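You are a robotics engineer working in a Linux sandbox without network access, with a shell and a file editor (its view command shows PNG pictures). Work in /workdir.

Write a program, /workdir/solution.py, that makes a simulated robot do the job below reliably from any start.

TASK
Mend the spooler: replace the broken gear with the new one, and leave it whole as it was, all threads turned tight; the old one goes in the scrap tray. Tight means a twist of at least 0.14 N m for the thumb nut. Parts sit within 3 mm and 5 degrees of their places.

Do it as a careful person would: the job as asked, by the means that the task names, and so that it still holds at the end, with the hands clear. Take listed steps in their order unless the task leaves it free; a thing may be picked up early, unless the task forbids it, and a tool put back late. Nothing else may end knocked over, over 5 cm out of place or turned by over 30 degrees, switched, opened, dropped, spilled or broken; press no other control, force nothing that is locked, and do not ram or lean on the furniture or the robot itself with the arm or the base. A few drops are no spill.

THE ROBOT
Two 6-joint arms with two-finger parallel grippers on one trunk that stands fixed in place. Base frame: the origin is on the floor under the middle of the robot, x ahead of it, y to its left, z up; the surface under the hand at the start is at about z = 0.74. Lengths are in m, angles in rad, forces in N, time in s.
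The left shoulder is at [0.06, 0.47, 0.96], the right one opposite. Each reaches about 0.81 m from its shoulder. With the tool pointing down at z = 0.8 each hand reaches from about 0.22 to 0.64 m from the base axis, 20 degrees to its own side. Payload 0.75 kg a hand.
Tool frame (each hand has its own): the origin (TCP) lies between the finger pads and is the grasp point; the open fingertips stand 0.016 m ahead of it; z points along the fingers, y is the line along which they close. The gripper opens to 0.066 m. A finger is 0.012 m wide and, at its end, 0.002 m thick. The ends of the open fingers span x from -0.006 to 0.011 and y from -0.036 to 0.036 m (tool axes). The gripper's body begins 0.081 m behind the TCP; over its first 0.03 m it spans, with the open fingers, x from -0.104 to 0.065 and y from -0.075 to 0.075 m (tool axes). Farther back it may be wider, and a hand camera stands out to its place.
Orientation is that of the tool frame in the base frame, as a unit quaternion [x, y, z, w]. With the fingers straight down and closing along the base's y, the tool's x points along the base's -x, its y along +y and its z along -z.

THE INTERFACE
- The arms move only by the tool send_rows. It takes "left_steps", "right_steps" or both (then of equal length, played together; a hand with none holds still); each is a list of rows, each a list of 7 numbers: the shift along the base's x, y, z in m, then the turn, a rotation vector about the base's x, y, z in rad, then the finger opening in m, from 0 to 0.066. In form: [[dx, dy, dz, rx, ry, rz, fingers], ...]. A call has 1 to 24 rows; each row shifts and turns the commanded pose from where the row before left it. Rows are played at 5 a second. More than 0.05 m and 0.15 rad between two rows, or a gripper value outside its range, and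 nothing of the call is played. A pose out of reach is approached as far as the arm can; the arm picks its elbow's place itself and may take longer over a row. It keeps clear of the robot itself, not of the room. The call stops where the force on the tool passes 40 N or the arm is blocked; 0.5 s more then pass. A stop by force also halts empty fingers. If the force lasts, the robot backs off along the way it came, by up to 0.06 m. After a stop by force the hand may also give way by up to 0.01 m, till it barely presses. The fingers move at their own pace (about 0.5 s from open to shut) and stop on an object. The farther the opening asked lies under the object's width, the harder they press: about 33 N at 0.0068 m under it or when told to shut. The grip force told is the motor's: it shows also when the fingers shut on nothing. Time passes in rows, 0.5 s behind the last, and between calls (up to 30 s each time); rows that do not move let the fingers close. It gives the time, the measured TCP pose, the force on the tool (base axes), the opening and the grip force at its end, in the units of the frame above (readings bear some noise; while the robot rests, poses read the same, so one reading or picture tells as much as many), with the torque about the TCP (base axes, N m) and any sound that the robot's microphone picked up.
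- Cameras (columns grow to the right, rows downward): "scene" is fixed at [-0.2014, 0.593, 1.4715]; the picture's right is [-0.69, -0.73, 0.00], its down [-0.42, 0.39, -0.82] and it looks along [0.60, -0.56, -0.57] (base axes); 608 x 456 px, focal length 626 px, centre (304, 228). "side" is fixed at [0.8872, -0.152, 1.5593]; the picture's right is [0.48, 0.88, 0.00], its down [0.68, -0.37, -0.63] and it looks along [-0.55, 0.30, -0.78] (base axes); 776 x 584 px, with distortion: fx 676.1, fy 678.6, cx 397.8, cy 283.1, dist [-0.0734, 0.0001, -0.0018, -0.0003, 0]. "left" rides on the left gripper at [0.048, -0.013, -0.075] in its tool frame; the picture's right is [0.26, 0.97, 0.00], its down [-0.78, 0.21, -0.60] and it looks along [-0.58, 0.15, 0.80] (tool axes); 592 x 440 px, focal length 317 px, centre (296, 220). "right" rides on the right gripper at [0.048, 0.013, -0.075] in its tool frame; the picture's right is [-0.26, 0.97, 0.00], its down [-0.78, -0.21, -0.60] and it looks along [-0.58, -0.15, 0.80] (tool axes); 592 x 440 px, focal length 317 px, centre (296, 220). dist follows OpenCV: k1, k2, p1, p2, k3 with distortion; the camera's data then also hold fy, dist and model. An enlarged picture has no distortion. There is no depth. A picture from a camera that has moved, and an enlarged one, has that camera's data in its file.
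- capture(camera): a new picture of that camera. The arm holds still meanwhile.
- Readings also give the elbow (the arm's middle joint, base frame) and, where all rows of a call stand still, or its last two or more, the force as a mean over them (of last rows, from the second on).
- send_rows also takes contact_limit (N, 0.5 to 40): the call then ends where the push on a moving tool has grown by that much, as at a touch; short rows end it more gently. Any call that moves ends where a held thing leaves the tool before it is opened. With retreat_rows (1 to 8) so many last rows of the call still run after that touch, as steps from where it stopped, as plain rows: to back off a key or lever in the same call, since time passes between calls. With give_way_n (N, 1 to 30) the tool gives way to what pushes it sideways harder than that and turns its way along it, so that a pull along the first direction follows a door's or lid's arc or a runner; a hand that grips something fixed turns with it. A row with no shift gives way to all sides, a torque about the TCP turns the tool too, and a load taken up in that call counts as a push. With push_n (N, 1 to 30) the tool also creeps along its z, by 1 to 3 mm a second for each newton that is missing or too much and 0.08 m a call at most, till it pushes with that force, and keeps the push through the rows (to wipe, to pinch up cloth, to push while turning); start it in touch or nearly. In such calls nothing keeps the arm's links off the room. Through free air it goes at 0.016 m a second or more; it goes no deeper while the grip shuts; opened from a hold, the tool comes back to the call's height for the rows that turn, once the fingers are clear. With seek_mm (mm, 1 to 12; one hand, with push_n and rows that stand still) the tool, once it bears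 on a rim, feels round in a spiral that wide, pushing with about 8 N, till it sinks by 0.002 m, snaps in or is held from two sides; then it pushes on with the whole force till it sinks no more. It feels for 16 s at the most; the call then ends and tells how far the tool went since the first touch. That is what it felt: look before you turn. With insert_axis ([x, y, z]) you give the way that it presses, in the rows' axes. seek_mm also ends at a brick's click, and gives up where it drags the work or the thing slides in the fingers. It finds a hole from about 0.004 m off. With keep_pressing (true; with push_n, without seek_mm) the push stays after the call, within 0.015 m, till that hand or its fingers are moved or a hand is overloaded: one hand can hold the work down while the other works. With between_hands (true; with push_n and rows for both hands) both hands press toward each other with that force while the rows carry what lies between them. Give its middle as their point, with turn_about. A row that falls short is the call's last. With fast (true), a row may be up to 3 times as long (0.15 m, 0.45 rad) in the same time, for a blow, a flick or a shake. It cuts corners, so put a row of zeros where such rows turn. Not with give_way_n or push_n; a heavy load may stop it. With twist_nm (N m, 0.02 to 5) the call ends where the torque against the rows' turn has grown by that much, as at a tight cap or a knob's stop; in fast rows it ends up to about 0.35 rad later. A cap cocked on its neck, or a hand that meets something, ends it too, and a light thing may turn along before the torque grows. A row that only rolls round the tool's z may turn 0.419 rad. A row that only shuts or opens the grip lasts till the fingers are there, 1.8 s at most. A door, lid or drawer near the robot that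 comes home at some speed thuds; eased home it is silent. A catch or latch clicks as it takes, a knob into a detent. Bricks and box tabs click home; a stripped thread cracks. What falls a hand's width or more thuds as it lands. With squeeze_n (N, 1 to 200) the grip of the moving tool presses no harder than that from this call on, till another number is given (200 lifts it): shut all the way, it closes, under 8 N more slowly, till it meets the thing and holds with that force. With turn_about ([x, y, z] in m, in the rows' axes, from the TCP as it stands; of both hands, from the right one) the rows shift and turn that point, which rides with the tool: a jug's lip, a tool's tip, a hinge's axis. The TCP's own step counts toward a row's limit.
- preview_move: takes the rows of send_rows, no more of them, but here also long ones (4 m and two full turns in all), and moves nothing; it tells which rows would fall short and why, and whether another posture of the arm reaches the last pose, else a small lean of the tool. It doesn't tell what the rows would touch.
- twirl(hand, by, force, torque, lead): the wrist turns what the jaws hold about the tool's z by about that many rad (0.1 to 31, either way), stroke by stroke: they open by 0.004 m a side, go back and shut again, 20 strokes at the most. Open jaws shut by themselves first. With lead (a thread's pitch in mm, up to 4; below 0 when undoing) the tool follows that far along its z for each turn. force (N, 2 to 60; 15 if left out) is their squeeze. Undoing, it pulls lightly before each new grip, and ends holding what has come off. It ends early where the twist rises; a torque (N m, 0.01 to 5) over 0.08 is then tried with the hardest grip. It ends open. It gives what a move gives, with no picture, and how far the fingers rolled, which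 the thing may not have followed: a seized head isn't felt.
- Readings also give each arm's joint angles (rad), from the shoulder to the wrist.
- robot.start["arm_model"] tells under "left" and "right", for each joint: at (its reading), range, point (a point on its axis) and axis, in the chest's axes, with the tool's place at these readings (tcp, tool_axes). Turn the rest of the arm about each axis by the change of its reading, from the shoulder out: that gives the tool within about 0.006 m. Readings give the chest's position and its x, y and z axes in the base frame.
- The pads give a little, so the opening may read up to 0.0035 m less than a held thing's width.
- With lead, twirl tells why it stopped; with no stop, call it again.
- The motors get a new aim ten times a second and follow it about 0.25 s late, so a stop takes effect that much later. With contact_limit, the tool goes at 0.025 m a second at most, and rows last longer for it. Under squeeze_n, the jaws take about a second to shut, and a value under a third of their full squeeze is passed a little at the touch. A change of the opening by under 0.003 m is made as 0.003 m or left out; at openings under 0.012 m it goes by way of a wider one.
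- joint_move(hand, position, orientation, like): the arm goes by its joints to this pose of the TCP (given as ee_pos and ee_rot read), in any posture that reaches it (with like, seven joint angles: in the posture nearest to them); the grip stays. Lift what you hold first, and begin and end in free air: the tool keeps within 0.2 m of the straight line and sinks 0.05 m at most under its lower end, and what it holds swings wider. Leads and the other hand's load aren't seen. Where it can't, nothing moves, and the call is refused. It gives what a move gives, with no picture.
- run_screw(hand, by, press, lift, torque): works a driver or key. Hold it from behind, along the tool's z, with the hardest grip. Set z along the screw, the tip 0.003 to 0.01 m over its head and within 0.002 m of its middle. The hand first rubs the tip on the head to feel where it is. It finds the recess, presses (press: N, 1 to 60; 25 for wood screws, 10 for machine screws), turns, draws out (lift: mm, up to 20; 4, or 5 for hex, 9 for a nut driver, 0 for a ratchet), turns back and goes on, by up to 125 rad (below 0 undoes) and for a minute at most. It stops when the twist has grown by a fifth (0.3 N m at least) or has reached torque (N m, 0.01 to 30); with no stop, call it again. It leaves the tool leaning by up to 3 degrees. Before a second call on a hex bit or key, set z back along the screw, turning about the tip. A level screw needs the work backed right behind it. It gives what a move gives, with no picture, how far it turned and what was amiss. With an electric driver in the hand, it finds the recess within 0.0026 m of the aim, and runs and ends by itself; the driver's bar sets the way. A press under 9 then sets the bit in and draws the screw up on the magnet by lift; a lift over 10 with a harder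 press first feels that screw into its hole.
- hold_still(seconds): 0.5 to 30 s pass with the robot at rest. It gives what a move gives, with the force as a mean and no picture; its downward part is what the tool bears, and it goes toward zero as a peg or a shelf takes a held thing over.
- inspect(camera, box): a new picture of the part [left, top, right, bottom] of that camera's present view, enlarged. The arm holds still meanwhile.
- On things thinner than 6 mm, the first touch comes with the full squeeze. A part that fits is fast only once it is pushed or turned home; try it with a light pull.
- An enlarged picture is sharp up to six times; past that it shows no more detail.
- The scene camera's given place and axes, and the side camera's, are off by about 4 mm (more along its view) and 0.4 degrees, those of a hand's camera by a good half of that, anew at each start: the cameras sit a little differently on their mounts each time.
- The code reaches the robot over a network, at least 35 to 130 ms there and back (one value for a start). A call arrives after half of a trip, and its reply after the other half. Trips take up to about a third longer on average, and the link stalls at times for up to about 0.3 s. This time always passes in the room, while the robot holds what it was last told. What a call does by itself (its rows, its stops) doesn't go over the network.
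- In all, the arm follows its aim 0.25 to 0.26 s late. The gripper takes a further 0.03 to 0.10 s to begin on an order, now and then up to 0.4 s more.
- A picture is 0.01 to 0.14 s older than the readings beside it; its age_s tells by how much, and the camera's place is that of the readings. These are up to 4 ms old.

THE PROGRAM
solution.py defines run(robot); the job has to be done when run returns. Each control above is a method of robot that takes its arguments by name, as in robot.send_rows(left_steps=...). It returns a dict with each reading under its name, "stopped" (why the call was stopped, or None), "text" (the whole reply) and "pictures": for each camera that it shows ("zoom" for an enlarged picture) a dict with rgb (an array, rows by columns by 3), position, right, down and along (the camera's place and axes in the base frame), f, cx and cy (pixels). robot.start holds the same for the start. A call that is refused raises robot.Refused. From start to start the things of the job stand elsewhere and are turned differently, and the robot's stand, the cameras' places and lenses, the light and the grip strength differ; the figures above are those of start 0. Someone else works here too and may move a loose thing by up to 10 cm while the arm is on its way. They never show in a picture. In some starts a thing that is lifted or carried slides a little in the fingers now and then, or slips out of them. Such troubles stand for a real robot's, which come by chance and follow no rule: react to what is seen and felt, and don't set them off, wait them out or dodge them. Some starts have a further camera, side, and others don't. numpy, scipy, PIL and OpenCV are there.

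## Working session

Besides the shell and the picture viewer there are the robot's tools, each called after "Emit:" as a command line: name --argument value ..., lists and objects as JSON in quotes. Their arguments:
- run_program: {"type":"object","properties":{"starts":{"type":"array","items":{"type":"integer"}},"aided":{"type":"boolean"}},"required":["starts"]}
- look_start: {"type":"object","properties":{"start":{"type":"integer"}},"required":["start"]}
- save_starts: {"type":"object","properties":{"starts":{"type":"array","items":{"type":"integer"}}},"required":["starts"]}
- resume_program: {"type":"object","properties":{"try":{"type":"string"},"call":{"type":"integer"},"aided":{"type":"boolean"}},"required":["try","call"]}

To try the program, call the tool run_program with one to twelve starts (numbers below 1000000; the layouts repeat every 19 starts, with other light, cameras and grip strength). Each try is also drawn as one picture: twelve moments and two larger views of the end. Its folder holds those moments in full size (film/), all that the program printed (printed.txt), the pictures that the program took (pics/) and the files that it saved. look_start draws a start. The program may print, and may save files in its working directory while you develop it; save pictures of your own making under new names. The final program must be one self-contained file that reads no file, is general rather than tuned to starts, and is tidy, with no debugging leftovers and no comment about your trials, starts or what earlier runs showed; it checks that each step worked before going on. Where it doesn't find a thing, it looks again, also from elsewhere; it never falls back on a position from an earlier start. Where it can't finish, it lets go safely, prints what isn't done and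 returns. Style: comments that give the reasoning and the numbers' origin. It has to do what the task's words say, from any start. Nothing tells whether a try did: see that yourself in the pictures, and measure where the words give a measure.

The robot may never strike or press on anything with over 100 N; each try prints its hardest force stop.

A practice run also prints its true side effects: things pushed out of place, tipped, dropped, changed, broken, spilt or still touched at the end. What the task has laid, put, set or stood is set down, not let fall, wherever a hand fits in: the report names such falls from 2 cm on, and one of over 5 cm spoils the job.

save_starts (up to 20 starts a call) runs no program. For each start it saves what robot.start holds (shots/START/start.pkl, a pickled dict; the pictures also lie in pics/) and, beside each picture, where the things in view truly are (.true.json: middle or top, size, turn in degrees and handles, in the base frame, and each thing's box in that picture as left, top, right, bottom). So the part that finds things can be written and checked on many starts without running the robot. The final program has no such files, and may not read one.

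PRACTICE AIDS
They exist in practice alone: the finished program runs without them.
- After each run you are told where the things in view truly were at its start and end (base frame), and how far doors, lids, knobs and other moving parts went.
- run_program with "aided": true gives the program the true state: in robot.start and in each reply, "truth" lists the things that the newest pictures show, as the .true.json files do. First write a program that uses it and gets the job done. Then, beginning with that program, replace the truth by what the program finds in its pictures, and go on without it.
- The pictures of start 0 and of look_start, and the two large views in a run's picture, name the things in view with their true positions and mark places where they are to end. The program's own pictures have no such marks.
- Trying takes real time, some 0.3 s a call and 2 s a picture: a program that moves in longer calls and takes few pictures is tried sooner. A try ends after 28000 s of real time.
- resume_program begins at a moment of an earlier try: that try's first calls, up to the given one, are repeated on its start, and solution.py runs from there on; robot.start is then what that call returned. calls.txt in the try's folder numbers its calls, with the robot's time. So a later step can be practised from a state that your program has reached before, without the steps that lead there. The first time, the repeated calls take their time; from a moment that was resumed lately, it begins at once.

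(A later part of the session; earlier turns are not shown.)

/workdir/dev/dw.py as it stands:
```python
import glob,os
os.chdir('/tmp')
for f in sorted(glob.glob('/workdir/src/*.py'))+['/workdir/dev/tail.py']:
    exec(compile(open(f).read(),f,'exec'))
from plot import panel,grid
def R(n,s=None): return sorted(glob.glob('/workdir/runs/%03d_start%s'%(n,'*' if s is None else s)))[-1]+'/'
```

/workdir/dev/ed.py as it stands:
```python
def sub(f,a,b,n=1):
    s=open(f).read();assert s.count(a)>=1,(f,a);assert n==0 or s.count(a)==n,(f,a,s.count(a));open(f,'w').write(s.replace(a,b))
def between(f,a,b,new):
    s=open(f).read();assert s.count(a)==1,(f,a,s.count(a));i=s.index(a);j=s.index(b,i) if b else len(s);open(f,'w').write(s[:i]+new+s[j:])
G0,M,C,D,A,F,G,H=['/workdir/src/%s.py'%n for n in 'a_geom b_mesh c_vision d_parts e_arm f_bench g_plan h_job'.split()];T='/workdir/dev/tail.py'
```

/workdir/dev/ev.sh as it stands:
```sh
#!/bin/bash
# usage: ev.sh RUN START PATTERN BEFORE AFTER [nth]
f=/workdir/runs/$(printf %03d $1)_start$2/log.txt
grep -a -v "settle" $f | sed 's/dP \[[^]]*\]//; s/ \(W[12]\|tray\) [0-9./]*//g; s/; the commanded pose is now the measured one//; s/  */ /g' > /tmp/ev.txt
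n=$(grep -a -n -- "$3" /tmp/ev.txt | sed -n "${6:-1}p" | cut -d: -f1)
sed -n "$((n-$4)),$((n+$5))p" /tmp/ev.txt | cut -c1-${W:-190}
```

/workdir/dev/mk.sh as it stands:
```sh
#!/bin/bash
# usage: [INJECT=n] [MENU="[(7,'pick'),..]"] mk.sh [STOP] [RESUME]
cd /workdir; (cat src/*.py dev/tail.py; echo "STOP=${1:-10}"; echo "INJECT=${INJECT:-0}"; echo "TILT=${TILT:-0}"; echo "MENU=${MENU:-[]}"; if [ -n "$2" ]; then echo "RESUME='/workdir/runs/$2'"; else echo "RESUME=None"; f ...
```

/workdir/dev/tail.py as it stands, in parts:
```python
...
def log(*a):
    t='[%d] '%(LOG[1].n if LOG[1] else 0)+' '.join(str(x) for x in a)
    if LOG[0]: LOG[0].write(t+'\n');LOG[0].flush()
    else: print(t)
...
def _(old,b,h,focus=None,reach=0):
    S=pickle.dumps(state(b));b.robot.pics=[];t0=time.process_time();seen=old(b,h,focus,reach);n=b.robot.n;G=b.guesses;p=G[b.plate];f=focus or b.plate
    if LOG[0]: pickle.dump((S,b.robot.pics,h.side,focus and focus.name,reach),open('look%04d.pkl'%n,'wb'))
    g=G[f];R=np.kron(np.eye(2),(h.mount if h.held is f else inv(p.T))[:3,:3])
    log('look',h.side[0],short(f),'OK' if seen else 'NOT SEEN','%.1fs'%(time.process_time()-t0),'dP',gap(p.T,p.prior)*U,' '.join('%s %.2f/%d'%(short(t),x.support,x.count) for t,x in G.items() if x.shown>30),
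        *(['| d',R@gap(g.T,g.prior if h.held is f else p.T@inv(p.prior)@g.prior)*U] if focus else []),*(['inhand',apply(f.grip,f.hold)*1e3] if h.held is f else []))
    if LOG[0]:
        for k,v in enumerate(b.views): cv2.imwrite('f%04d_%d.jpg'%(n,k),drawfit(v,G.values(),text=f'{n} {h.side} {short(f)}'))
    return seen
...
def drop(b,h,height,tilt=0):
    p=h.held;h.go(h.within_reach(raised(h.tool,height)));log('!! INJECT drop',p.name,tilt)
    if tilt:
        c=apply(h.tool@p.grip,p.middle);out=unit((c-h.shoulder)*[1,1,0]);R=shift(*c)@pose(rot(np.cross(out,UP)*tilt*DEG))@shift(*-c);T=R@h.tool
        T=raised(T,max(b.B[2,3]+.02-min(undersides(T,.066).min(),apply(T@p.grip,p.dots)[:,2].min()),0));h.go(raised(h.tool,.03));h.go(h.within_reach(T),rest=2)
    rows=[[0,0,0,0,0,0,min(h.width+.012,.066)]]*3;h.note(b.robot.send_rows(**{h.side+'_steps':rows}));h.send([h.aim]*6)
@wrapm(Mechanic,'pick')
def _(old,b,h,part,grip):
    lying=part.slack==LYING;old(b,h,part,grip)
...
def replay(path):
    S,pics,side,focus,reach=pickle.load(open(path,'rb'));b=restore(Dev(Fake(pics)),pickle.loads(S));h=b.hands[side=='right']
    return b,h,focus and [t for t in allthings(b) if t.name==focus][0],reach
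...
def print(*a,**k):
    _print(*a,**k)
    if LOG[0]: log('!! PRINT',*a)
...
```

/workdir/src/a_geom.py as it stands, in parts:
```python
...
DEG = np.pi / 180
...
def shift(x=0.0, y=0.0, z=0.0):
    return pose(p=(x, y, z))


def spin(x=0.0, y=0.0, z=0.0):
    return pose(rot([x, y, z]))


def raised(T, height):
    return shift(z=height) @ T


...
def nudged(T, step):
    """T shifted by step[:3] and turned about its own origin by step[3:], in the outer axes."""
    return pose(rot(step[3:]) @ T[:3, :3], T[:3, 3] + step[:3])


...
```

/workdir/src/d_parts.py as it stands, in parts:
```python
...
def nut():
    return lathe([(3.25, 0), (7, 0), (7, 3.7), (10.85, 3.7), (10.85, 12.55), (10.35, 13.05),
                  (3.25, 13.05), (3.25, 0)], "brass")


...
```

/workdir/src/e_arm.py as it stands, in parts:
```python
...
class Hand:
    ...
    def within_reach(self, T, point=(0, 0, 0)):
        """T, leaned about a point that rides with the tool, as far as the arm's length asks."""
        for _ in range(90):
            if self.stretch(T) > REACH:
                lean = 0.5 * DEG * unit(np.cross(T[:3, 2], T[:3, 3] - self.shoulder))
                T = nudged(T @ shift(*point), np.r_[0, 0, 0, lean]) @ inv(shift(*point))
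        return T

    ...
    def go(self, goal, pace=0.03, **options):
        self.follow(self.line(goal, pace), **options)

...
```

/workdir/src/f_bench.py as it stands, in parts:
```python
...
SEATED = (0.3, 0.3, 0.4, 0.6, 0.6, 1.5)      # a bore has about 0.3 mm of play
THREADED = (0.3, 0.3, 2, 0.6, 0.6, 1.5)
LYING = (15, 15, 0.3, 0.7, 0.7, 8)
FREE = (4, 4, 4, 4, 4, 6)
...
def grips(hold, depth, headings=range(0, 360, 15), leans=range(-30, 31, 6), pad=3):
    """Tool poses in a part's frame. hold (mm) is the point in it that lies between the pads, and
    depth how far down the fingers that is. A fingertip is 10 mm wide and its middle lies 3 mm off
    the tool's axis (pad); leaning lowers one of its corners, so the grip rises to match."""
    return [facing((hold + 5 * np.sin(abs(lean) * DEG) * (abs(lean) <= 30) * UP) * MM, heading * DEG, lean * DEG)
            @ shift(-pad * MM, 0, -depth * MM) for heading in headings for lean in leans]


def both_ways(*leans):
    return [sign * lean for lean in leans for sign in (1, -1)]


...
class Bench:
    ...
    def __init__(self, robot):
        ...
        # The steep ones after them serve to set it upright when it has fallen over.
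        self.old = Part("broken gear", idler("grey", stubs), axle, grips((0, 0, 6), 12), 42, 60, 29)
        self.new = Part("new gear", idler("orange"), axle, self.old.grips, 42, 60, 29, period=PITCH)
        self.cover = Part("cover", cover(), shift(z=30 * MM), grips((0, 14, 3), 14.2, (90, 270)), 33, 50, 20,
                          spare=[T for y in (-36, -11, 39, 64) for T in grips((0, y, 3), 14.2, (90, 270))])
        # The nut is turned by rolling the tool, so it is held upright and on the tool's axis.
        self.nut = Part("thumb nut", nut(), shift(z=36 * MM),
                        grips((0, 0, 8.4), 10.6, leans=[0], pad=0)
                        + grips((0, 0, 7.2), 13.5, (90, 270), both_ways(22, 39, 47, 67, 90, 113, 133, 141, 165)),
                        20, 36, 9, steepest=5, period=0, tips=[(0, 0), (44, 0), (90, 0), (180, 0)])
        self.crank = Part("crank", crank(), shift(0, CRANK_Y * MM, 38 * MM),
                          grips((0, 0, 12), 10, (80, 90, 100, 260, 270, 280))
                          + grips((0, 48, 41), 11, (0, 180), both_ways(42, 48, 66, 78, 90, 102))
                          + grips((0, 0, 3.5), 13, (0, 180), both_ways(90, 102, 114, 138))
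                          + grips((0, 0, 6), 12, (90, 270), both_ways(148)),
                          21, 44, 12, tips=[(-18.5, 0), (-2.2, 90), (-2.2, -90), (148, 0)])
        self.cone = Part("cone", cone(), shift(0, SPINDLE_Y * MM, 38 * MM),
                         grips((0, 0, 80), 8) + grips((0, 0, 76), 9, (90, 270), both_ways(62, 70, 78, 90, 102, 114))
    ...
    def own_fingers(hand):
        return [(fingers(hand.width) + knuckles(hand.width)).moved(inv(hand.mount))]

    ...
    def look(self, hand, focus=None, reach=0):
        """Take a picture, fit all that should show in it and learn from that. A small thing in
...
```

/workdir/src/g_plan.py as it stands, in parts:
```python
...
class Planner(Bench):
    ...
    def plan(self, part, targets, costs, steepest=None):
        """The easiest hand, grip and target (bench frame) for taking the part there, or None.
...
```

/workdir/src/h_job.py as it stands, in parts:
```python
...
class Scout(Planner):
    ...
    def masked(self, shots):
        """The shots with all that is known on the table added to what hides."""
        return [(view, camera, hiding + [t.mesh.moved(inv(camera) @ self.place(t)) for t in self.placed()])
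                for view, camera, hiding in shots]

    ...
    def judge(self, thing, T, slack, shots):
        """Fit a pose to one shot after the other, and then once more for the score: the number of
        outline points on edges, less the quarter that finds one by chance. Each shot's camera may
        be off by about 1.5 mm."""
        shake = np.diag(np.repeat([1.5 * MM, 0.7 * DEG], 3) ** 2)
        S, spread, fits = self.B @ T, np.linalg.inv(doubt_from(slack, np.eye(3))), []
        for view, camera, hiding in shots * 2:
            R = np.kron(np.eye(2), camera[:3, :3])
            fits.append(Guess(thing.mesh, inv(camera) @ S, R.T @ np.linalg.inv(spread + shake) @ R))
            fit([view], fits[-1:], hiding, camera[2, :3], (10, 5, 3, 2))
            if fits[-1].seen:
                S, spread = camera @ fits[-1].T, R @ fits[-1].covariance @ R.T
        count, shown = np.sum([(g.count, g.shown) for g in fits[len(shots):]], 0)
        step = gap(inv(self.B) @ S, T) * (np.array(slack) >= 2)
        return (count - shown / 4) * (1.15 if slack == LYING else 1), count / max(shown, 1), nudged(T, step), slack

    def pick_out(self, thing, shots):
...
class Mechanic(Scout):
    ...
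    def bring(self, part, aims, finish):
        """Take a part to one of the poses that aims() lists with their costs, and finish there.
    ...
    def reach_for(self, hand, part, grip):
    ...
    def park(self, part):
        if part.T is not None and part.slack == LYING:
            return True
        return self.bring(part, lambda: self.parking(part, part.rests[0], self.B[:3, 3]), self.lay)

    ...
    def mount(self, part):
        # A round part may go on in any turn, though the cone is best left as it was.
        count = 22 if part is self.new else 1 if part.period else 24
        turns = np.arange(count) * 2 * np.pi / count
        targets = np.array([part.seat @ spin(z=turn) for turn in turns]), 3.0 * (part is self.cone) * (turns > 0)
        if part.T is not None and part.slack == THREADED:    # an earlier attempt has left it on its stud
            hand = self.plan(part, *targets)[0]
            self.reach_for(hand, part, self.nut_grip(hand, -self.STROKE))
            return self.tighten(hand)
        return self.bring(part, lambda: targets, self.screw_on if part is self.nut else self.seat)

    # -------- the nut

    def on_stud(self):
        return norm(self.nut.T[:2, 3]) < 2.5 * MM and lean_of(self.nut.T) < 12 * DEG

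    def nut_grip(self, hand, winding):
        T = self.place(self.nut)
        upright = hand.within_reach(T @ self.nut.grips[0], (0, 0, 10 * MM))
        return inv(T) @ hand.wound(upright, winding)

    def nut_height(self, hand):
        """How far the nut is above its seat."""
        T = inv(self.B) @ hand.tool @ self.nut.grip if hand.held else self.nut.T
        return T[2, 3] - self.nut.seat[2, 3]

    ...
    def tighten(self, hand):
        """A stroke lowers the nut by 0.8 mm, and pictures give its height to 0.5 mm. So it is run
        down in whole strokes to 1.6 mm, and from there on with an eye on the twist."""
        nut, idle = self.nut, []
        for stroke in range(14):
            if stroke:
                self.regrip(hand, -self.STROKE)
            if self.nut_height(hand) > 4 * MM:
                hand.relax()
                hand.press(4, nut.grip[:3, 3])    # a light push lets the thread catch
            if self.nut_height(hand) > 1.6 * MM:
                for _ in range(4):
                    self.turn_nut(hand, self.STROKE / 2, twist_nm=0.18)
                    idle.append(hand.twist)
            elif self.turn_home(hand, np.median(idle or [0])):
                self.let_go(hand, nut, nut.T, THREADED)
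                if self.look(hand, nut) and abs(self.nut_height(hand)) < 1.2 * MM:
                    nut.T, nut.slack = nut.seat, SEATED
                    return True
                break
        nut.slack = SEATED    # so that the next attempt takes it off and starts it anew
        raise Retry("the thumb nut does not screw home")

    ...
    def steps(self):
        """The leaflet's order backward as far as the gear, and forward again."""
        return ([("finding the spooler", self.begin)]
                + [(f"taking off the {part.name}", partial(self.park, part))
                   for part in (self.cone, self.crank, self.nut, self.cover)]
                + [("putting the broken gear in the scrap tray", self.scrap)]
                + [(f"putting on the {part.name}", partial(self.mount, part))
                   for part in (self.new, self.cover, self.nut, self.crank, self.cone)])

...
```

View /tmp/v.png

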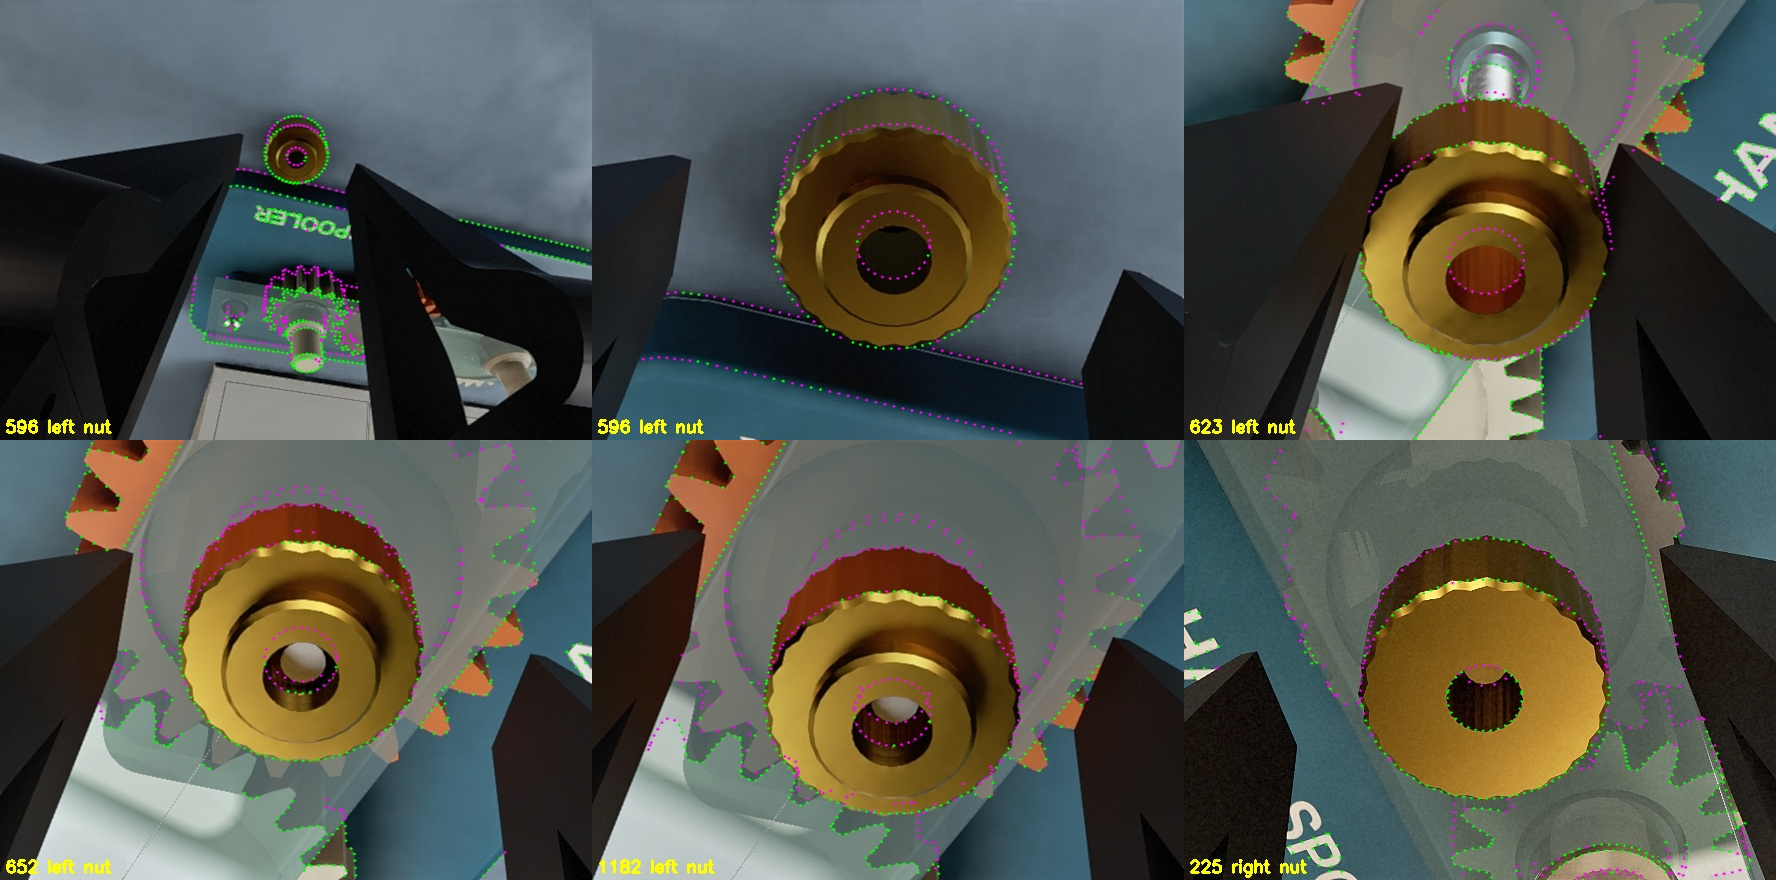

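```bash
cd /workdir && cat > /tmp/n.py <<'E'
from dw import *
import glob,re
def test(path):
    b,h,f,reach=replay(path);b.look(h,f,reach);out=[]
    if len(b.views)<2: return
    cam=h.camera;hid=b.own_fingers(h)
    T0=b.nut.T;b.nut.T=None
    for name,views in(('plain',b.views[:1]),('both',b.views)):
        shots=b.masked([(v,cam,hid) for v in views]);r=[]
        for rest in b.nut.rests[[0,3]]:
            s,sup,T,_=b.judge(b.nut,shift(*T0[:2,3])@rest,(15,15,1.9,.7,.7,8),shots);r.append('%.0f/%.2f'%(s,sup))
        out.append(name+' '+' '.join(r))
    print(path[14:],*out)
for run,st in((52,15),(52,10),(52,1),(52,3),(52,12),(52,6),(52,16),(52,17)):
    d='/workdir/runs/%03d_start%d/'%(run,st);L=open(d+'log.txt',errors='ignore').read().split('\n')
    for i,l in enumerate(L):
        m=re.match(r'\[(\d+)\] look . nut OK',l)
        if m and 'inhand' not in l and 'settle' in L[i-1] and 'grip w' in ''.join(L[i:i+5]):
            p=d+'look%04d.pkl'%int(m[1]);b,h,f,r=replay(p)
            if b.nut.slack==LYING and abs(b.nut.T[2,2])>.9: test(p)
E
dev/py /tmp/n.py | grep -v "^\["; dev/ev.sh 52 10 "missed the" 16 12
```

```text
052_start15/look0596.pkl plain 55/0.54 62/0.55 both 108/0.46 140/0.48
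052_start10/look0612.pkl plain 71/0.63 75/0.63 both 152/0.54 166/0.53
052_start1/look0545.pkl plain 59/0.62 52/0.54 both 109/0.48 120/0.47
052_start1/look0582.pkl plain 66/0.67 69/0.63 both 141/0.55 176/0.57
052_start1/look0677.pkl plain 83/0.69 43/0.47 both 184/0.60 81/0.39
052_start1/look0889.pkl plain 81/0.68 40/0.45 both 183/0.60 76/0.38
052_start3/look0656.pkl plain 82/0.67 36/0.43 both 178/0.58 84/0.39
052_start3/look0691.pkl plain 92/0.72 48/0.48 both 203/0.62 90/0.40
052_start12/look0726.pkl plain 93/0.71 49/0.48 both 200/0.61 86/0.38
052_start12/look0920.pkl plain 81/0.65 39/0.43 both 188/0.59 81/0.38
052_start6/look0590.pkl plain 95/0.74 53/0.51 both 214/0.65 110/0.43
052_start6/look0800.pkl plain 97/0.76 56/0.52 both 214/0.65 107/0.43
052_start6/look0875.pkl plain 52/0.52 38/0.43 both 142/0.51 98/0.41
052_start16/look0557.pkl plain 70/0.60 34/0.41 both 179/0.57 74/0.37
052_start17/look0552.pkl plain 74/0.63 38/0.43 both 183/0.59 81/0.38
[665] roll 0.20 twist -0.01 lag 0.009 w 19.3 drift [0.3 0. 0.1] F [2.5 0.6 0.2]
[666] roll 0.20 twist 0.03 lag 0.006 w 19.3 drift [0.4 0. 0.4] F [-0.4 0. -0.2]
[667] roll 0.20 twist -0.03 lag 0.009 w 19.3 drift [-0. 0.1 0.1] F [0.5 1.8 0.3]
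[668] roll 0.20 twist 0.02 lag 0.006 w 19.3 drift [ 0. 0. -0.1] F [3. 3. 1.7]
[669] roll 0.20 twist -0.01 lag 0.009 w 19.3 drift [-0. -0.1 -0. ] F [1.7 2.2 1.3]
[670] roll 0.20 twist -0.04 lag 0.007 w 19.3 drift [ 0.1 0. -0.1] F [2. 2.4 2.2]
[671] roll 0.20 twist 0.01 lag 0.008 w 19.3 drift [-0.1 -0. 0.1] F [1.8 1.9 0.9]
[672] roll 0.20 twist -0.01 lag 0.005 w 19.3 drift [-0.4 -0.2 -0.4] F [4.4 3.7 1.7]
[673] roll 0.20 twist -0.01 lag 0.001 w 19.3 drift [ 0.4 -0.2 1.9] F [ 1.5 0. -2.4]
[674] roll 0.20 twist -0.00 lag 0.005 w 19.3 drift [0.6 0.6 1.4] F [-3. -2.7 -1. ]
[675] roll 0.20 twist 0.03 lag 0.005 w 19.3 drift [0.6 0.2 2. ] F [-3.7 -3.3 -0.1]
[677] !! TRUTH moved thumb nut [0.473, -0.034, 0.799] -> [0.546, 0.002, 0.75] yaw -160.0 tilt 157
[681] roll -5.39 twist 0.01 lag -0.009 w 36.3 drift [-1.6 -1.3 -7.2] F [ 2.6 2.1 -0.3]
[683] look r nut NOT SEEN 0.3s plate 0.70/518 new 0.41/319 cover 0.65/158 nut 0.04/25 crank 0.56/79 | d [ 0. 0. -0.5 -0. -0. -0. ]
[684] advance left -0.1 xy [ 0.3 -1. ] z/F 2.7/-0 -0.1/4
[689] grip w 5.3 force 32.9 {}
[689] !! PRINT Trying again: the fingers missed the thumb nut
[689] !! RECOVER
[695] travel r [422 -93 978] hd 46 lean 10 calls 2 miss [ 2.2 3.2 1. -0.3 0.7 0. ]
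[696] look r plate OK 0.2s plate 0.63/455 new 0.51/156 cover 0.60/132
[698] travel r [ 506 -131 970] hd 106 lean 15 calls 2 miss [ 0.6 0.4 0.4 -0. -0.1 0.1]
[699] look r plate OK 0.2s plate 0.47/244 new 0.34/99 cover 0.56/173 crank 0.68/51
[700] travel r [379 -10 970] hd -14 lean 15 calls 1 miss [ 1.6 -1. 0.8 0.1 -0.2 -0.5]
[701] look r plate OK 0.2s plate 0.62/444 new 0.46/145 cover 0.62/155 cone 0.74/104
[703] travel r [513 -33 839] hd 44 lean 20 calls 2 miss [ 0.1 -0.7 0.1 0.1 0.1 0. ]
[704] look r plate OK 0.1s plate 0.48/137 new 0.57/128 cover 0.57/156
[706] travel r [575 -95 934] hd 104 lean 60 calls 2 miss [-2.5 2.2 -2.4 -0.2 0.7 0.3]
[707] look r plate NOT SEEN 0.1s 
[707] judged nut 22 95 0.62 [551 3 745] tilt 0 L | 84 0.62 [551 3 745] tilt 180 L | 44 0.49 [549 3 745] tilt 102 F TRUE [0.544, 0.001, 0.746] y-160.0 t180
```

```bash
cd /workdir && dev/ev.sh 52 10 "missed the" 62 0 | grep -v "roll 0.20" | head -32 | cut -c1-170; dev/ev.sh 52 10 "no grip" 30 0 | grep "plan\|found"
```

```text
[553] sits new True [ 0.2 0.2 0.1 0. -0.2 0.1] [0.47, -0.036, 0.762] y-131.0 t0
[553] === STEP 6 putting on the cover t 682.7
[553] plan cover right [ 308 -290 757] hd 90 lean 12 s0.293 c39 -> [477 -21 787] hd 90 lean 12 s0.588 c22 0.0s
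[556] travel r [ 308 -304 825] hd 90 lean 12 calls 3 miss [-0.8 -0.4 -0.8 0. 0. 0.1]
[557] look r cover OK 1.7s plate 0.56/142 new 0.31/44 cover 0.57/194 crank 0.25/36 cone 0.70/105 | d [ 0.4 -0.1 -0. -0. 0. 0.1]
[559] look r cover OK 1.7s plate 0.53/133 new 0.26/40 cover 0.56/245 crank 0.29/48 cone 0.71/37 | d [-0.2 0.1 -0. -0.1 0. -0. ]
[568] advance left 0.4 xy [-1.3 -0.6] z/F 16.6/0 14.1/1 11.4/2 7.5/0 4.6/1 1.7/1 0.5/4 0.4/4 0.4/11
[573] grip w 32.8 force 33.6 {}
[575] look r cover OK 2.0s plate 0.55/73 crank 0.26/39 cone 0.79/47 cover 0.64/289 | d [-0.1 -0.2 -0. -0. -0.1 -0.1] inhand [ 2.7 -0.2 11.7]
[575] plan cover right [477 -20 788] hd 90 lean 12 s0.589 c22 0.0s
[578] travel r [477 -20 818] hd 90 lean 12 calls 3 miss [-0.7 0.9 5.6 0.5 -0.5 -0. ]
[579] look r cover OK 2.3s plate 0.66/356 new 0.52/297 cover 0.63/199 | d [-0.1 -0.1 0.2 -0.1 -0.2 0.1] inhand [ 2.6 -0.1 11.8]
[586] look r cover OK 2.6s plate 0.67/365 new 0.51/295 cover 0.66/203 | d [ 0.2 -0.1 -0.1 -0.1 -0. 0. ] inhand [ 2.8 -0.1 11.7]
[598] advance left 0.3 xy [ 0. -0.5] z/F 18.6/-2 14.8/1 9.9/-0 7.4/-2 4.2/1 4.7/1 2.8/1 1.2/2 0.7/5 0.3/-0
[599] press F -0.4 -> -0.0/6 snapped False
[604] look r cover OK 1.9s plate 0.62/355 new 0.49/279 cover 0.61/214 | d [ 0.5 -0.2 -1. 0.6 0.2 0.1]
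[604] sits cover True [ 0.5 -0.2 -1. 0.6 0.2 0.1] [0.47, -0.018, 0.773] y-90.0 t0
[604] === STEP 7 putting on the thumb nut t 741.8
[604] plan nut right [ 615 -321 757] hd 28 lean 0 s0.582 c19 -> [477 -35 793] hd 60 lean 0 s0.607 c12 0.0s
[607] travel r [ 615 -322 827] hd 28 lean 0 calls 3 miss [-1.7 -0.5 -7.6 -0. 1. 0.2]
[608] look r nut OK 0.1s nut 0.65/87 | d [ 0.1 0.2 -0. 0. -0. 7.8]
[612] look r nut OK 0.1s nut 0.49/258 | d [-0.4 -0. -0.1 -0.1 -0. -4.3]
[620] advance left -1.4 xy [ 0.7 -0.6] z/F 20.5/0 17.2/0 15.3/1 11.9/1 10.6/2 7.6/0 4.1/1 0.7/1 -1.4/2
[627] grip w 19.5 force 32.7 {}
[630] look r nut OK 0.5s nut 0.41/203 | d [-1.2 0. 2.4 -0.2 0.1 0.1] inhand [ 1.3 -0. 14.1]
[630] plan nut right [477 -35 796] hd 60 lean 1 s0.605 c13 0.0s
[633] travel r [477 -36 815] hd -163 lean 1 calls 3 miss [-3.9 -2. -2.3 -0.9 0.8 0.1]
[635] look r nut OK 2.0s plate 0.52/384 new 0.43/276 cover 0.59/168 crank 0.67/59 nut 0.37/201 | d [ 0.1 0.1 -0.5 -0.1 -0.2 0.4] inhand [ 1.5 0.1 13.7]
[641] look r nut OK 1.9s plate 0.52/231 new 0.37/253 cover 0.57/177 crank 0.78/61 nut 0.34/171 | d [-0.1 0. 0.2 -0. 0. 0. ] inhand [ 1.4 0. 13.9]
[648] advance left -0.3 xy [0. 0.2] z/F 10.8/0 8.0/-1 5.3/0 4.3/-1 -0.3/-1
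[677] !! TRUTH moved thumb nut [0.473, -0.034, 0.799] -> [0.546, 0.002, 0.75] yaw -160.0 tilt 157
[681] roll -5.39 twist 0.01 lag -0.009 w 36.3 drift [-1.6 -1.3 -7.2] F [ 2.6 2.1 -0.3]
[707] !! found nut ('[551 2 745] tilt 0', True) [0.544, 0.001, 0.746] y-160.0 t180 7s
[707] plan nut NONE 0.0s
[707] plan nut NONE 0.0s
[707] plan nut NONE 0.0s
[707] plan nut NONE 0.0s
[707] plan nut NONE 0.0s
```

```bash
cd /workdir && cat > /tmp/s.py <<'E'
import re,glob,numpy as np
v=[]
for f in glob.glob('/workdir/runs/0[45][0-9]_start*/log.txt'):
    L=[l for l in open(f,errors='ignore') if 'settle' not in l];on=False
    for i,l in enumerate(L[:-1]):
        if '=== STEP' in l: on='STEP 7' in l
        if on and 'advance' in l and 'inhand' in L[i-1] and ('press' in L[i+1] or 'roll' in L[i+1]): v.append((float(l.split()[3]),f[14:26]))
print(len(v),sorted(v)[:8],sorted(v)[-5:])
E
dev/py /tmp/s.py; grep -a "found\|plan\|sits" runs/052_start2/log.txt | cut -c1-150 | sed -n 3,60p
```

```text
35 [(-0.3, '052_start10/'), (5.9, '041_start16/'), (6.3, '044_start13/'), (6.3, '051_start32/'), (6.3, '052_start15/'), (6.4, '052_start17/'), (6.5, '041_start15/'), (6.5, '041_start4/l')] [(7.0, '041_start12/'), (7.1, '041_start18/'), (7.2, '050_start28/'), (7.2, '051_start26/'), (7.4, '041_start16/')]
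[72] plan cone right [420 -75 865] hd 30 lean 0 s0.544 c1000 -> [ 502 -287  827] hd 30 lean 0 s0.484 c1000 0.5s
[91] plan cone right [ 503 -287  827] hd 30 lean 1 s0.489 c1000 0.0s
[116] found cone ('[ 461 -302  762] tilt 102', True) [0.463, -0.3, 0.763] y-62.0 t101 11s
[116] plan crank right [418  19 801] hd 80 lean 18 s0.555 c16 -> [ 292 -249  765] hd 80 lean 3 s0.321 c34 0.1s
[136] plan crank right [ 292 -248  766] hd 80 lean 3 s0.324 c35 0.0s
[163] !! found crank ('[ 313 -213  749] tilt 90', True) [0.317, -0.21, 0.75] y-101.0 t90 14s
[163] plan nut right [417 -39 795] hd 60 lean 0 s0.564 c12 -> [292 -64 759] hd 60 lean 0 s0.475 c35 0.1s
[327] plan nut right [292 -66 756] hd -97 lean 0 s0.472 c35 0.0s
[353] !! found nut ('[306 -41 751] tilt 90', True) [0.309, -0.038, 0.75] y151.0 t90 9s
[353] plan cover right [417 -24 789] hd 90 lean 6 s0.559 c22 -> [ 367 -293  758] hd 45 lean 6 s0.341 c11 0.1s
[371] plan cover right [ 367 -293  759] hd 45 lean 6 s0.342 c10 0.0s
[389] plan old left [417 -34 775] hd 90 lean 12 s0.590 c12 -> [286 212 763] hd -14 lean 12 s0.385 c6 0.3s
[412] plan old left [284 220 764] hd -14 lean 12 s0.378 c7 0.0s
[431] plan new right [338  33 759] hd 15 lean 6 s0.568 c10 -> [417 -38 775] hd 80 lean 6 s0.548 c12 0.1s
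[456] plan new right [418 -37 774] hd 80 lean 6 s0.549 c11 0.0s
[493] sits new True [ 0.2  0.3  0.1  0.1 -0.1 -0. ] [0.42, -0.036, 0.762] y164.0 t0
[493] plan cover right [ 367 -292  758] hd 45 lean 6 s0.342 c4 -> [417 -24 788] hd 90 lean 6 s0.559 c22 0.0s
[516] plan cover right [417 -25 790] hd 90 lean 6 s0.560 c22 0.0s
[544] sits cover True [-0.2 -0.6 -0.6  0.2 -0.1 -0. ] [0.42, -0.018, 0.773] y-90.0 t0
[544] plan nut NONE 0.0s
[544] plan nut NONE 0.0s
[544] plan nut left [306 -31 762] hd 61 lean 23 s0.527 c20 -> [292 -66 764] hd -90 lean 23 s0.523 c34 0.0s
[571] plan nut NONE 0.0s
[571] plan nut NONE 0.0s
[571] plan nut left [292 -66 765] hd -91 lean 24 s0.521 c34 0.0s
[608] !! found nut ('[293 -61 747] tilt 0', True) [0.296, -0.058, 0.746] y23.0 t0 9s
[608] plan nut right [293 -61 759] hd 59 lean 0 s0.478 c35 -> [417 -39 796] hd 60 lean 0 s0.563 c12 0.0s
[634] plan nut right [416 -43 795] hd 74 lean 1 s0.557 c14 0.0s
[634] plan nut right [290 -67 758] hd 59 lean 1 s0.470 c32 0.0s
[664] !! found nut ('[294 -63 747] tilt 0', True) [0.297, -0.06, 0.746] y37.0 t0 7s
[664] plan nut right [294 -63 759] hd 61 lean 0 s0.476 c34 -> [417 -39 796] hd 60 lean 0 s0.563 c12 0.0s
[686] plan nut right [417 -39 795] hd 60 lean 1 s0.561 c12 0.0s
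[892] plan crank NONE 0.0s
[892] plan crank NONE 0.0s
[892] plan crank NONE 0.0s
[892] plan crank right [ 335 -240  765] hd -11 lean 2 s0.371 c71 -> [ 340 -303  765] hd -45 lean 2 s0.340 c41 0.0s
[909] plan crank NONE 0.0s
[909] plan crank NONE 0.0s
[909] plan crank NONE 0.0s
[909] plan crank right [ 323 -224  763] hd 135 lean 3 s0.358 c56 0.0s
[921] plan crank NONE 0.0s
[921] plan crank right [ 328 -292  756] hd -44 lean 42 s0.389 c18 -> [ 298 -194  777] hd 171 lean 50 s0.522 c13 0.0s
[939] plan crank NONE 0.0s
[939] plan crank right [ 297 -195  776] hd 171 lean 50 s0.520 c14 0.0s
[955] plan crank right [ 292 -248  767] hd 82 lean 3 s0.321 c34 -> [417  18 803] hd 80 lean 18 s0.554 c16 0.0s
[976] plan crank right [417  20 803] hd 78 lean 17 s0.555 c16 0.0s
[1008] sits crank True [ 0.2 -0.   0.2 -0.4 -0.2 -0.3] [0.42, 0.045, 0.805] y-90.0 t0
[1008] plan cone NONE 0.0s
[1008] plan cone NONE 0.0s
[1008] plan cone NONE 0.1s
[1008] plan cone right [ 461 -303  773] hd 23 lean 0 s0.439 c1000 -> [ 500 -286  773] hd 90 lean 0 s0.482 c1000 0.0s
[1031] plan cone NONE 0.0s
[1031] plan cone NONE 0.0s
[1031] plan cone NONE 0.0s
[1031] plan cone right [ 500 -284  773] hd 90 lean 2 s0.479 c1000 0.0s
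[1047] plan cone NONE 0.0s
[1047] plan cone NONE 0.0s
[1047] plan cone right [ 500 -317  768] hd 90 lean 32 s0.455 c1000 -> [ 324 -294  814] hd 90 lean 33 s0.393 c1000 0.0s
```

```bash
cd /workdir && cat > /tmp/e.py <<'E'
from ed import *
sub(F,'''                        + grips((0, 0, 7.2), 13.5, (90, 270), both_ways(22, 39, 47, 67, 90, 113, 133, 141, 165)),
''','''                        + grips((0, 0, 7.2), 13.5, range(0, 360, 45), both_ways(22, 39, 47, 133, 141, 165))
                        + grips((0, 0, 7.2), 13.5, (90, 270), both_ways(67, 90, 113)),
''')
sub(H,'''        return (count - shown / 4) * (1.15 if slack == LYING else 1), count / max(shown, 1), nudged(T, step), slack
''','''        # Lying on the table is likelier than on something. An upturned nut has the outline of an
        # upright one, and scores alike as either; an upright one scores 0.6 as much as upturned.
        favour = (1.15 if slack == LYING else 1) * (1.3 if thing is self.nut and T[2, 2] < -0.9 else 1)
        return (count - shown / 4) * favour, count / max(shown, 1), nudged(T, step), slack
''')
sub(H,'''        nut.slack = SEATED    # so that the next attempt takes it off and starts it anew
''','''        nut.T, nut.slack = raised(nut.seat, max(self.nut_height(hand), 0)), SEATED
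''')
sub(H,'''        if part.T is not None and part.slack == THREADED:    # an earlier attempt has left it on its stud
            hand = self.plan(part, *targets)[0]
            self.reach_for(hand, part, self.nut_grip(hand, -self.STROKE))
            return self.tighten(hand)
        return self.bring(part, lambda: targets, self.screw_on if part is self.nut else self.seat)
''','''        return self.bring(part, lambda: targets, self.seat)
''')
sub(H,'''        count = 22 if part is self.new else 1 if part.period else 24
''','''        count = 22 if part is self.new else 24 if part is self.cone else 1
''')
sub(H,'''    def on_stud(self):
''','''    def mount_nut(self):
        nut, turns = self.nut, np.arange(0, 360, 15) * DEG
        targets = np.array([nut.seat @ spin(z=turn) for turn in turns]), 0 * turns
        if nut.T is None or nut.slack in (LYING, FREE):
            return self.bring(nut, lambda: targets, self.screw_on)
        choice = self.plan(nut, *targets)
        if choice and nut.slack == THREADED:    # an attempt was cut short with the nut on its stud
            self.reach_for(choice[0], nut, self.nut_grip(choice[0], -self.STROKE))
            return self.tighten(choice[0])
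        if self.park(nut):    # it would not screw home: take it off, and see anew which way up it is
            nut.T = None
        return False

    def on_stud(self):
''')
sub(H,'''                + [(f"putting on the {part.name}", partial(self.mount, part))
''','''                + [(f"putting on the {part.name}", self.mount_nut if part is self.nut else partial(self.mount, part))
''')
sub(T,"h.go(raised(h.tool,.03));h.go(h.within_reach(T),rest=2)\n","h.go(raised(h.tool,.03))\n        try: h.go(h.within_reach(T),rest=2)\n        except Retry: pass\n")
E
dev/py /tmp/e.py && TILT=60 INJECT=3 MENU="[(0,'lay'),(1,'lay'),(2,'lay')]" dev/mk.sh; cat /tmp/t.py | head -40
```

```text
from dw import *
import time,sys
def log(*a): pass
rng=np.random.default_rng(int(sys.argv[1]))
for s,mark,name in ((37,8,'cone'),(22,9,'cone'),(36,8,'crank'),(28,8,'crank'),(21,7,'nut'),(22,7,'nut')):
  S=pickle.load(open(R(50,s)+'mark%d.pkl'%mark,'rb'))
  for k in range(1,4):
    b=restore(Dev(Fake([])),S);p=getattr(b,name)
    if k>=len(p.rests): continue
    while 1:
        xy=p.T[:2,3]*rng.uniform(.4,1.1)+rng.normal(0,.02,2);p.T=shift(*xy)@spin(z=rng.uniform(0,6.3))@p.rests[k]
        d=b.obstacles(p);e=apply(b.place(p),p.dots)[::5]
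        from scipy.spatial import cKDTree
        if cKDTree(d).query(e)[0].min()>.004: break
        p.T=shift(*S['T'][[t.name for t in allthings(b)].index(p.name)]['T'][:2,3])
    t0=time.time();out=[]
    count=1 if p.period else 24;turns=np.arange(count)*2*np.pi/count
    aims=np.array([p.seat@spin(z=t) for t in turns]),3.0*(p is b.cone)*(turns>0)
    for it in range(5):
        c=b.plan(p,*aims);done=bool(c);c=c or b.relay(p,b.B[:3,3])
        if not c: out.append('NONE');break
        h,g,T=c;e=[b.place(p)@g,b.B@T@g];q=[h.posture(x) for x in e]
        out.append('%s %.0f>%.0f L%.0f/%.0f q3 %.1f/%.1f'%(h.side[0],lean_of(p.T)/DEG,lean_of(T)/DEG,*[lean_of(x@DOWN)/DEG for x in e],q[0][3],q[1][3]))
        p.T=T
        if done: break
    print(s,name,' | '.join(out),'%.1fs'%(time.time()-t0))
```

```bash
cd /workdir && cp /tmp/t.py dev/chains.py && dev/py /tmp/t.py 3 | grep -v "^\[" | cut -c1-200
```

```text
37 cone l 37>0 L13/24 q3 0.1/0.4 0.0s
37 cone l 102>37 L32/33 q3 1.1/0.9 | l 37>0 L15/24 q3 -0.3/0.3 2.7s
22 cone r 37>0 L27/12 q3 0.9/-0.2 0.0s
22 cone r 102>102 L0/0 q3 0.0/0.0 | r 102>37 L32/33 q3 0.9/-0.5 | r 37>0 L29/12 q3 0.9/-0.2 7.9s
36 crank l 90>90 L2/2 q3 -0.0/0.1 | l 90>18 L42/51 q3 0.3/-0.1 | l 18>0 L7/12 q3 -0.2/-0.2 0.7s
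36 crank NONE 1.7s
36 crank l 148>148 L0/0 q3 -0.0/-0.0 | r 148>90 L51/48 q3 0.9/-0.7 | r 90>18 L48/45 q3 0.8/1.1 | l 18>0 L7/12 q3 -0.2/-0.2 2.3s
28 crank r 90>90 L2/2 q3 0.1/-0.0 | r 90>18 L42/50 q3 -0.2/-1.0 | r 18>0 L6/24 q3 0.1/0.4 0.7s
28 crank r 90>90 L2/2 q3 0.0/0.1 | r 90>18 L42/51 q3 -0.6/0.8 | r 18>0 L6/24 q3 -0.1/0.4 1.5s
28 crank r 148>90 L51/48 q3 -0.7/-0.8 | r 90>18 L42/50 q3 0.7/-1.0 | r 18>0 L6/24 q3 0.1/0.4 0.6s
21 nut r 44>0 L5/39 q3 -0.0/-0.5 | r 0>0 L0/0 q3 0.0/0.0 0.1s
21 nut r 90>0 L43/47 q3 0.8/-0.5 | r 0>0 L0/0 q3 0.0/0.0 0.1s
21 nut r 180>90 L39/51 q3 -1.1/-0.6 | r 90>0 L43/47 q3 1.1/-0.5 | r 0>0 L0/0 q3 0.0/0.0 2.1s
22 nut r 44>0 L44/0 q3 -0.6/0.0 0.0s
22 nut r 90>0 L43/47 q3 -0.5/-0.9 | r 0>0 L0/0 q3 0.0/0.0 0.1s
22 nut r 180>90 L39/51 q3 -0.3/-0.9 | r 90>44 L0/46 q3 0.0/-0.8 | r 44>0 L5/39 q3 0.2/-0.4 | r 0>0 L0/0 q3 0.0/0.0 3.4s
```

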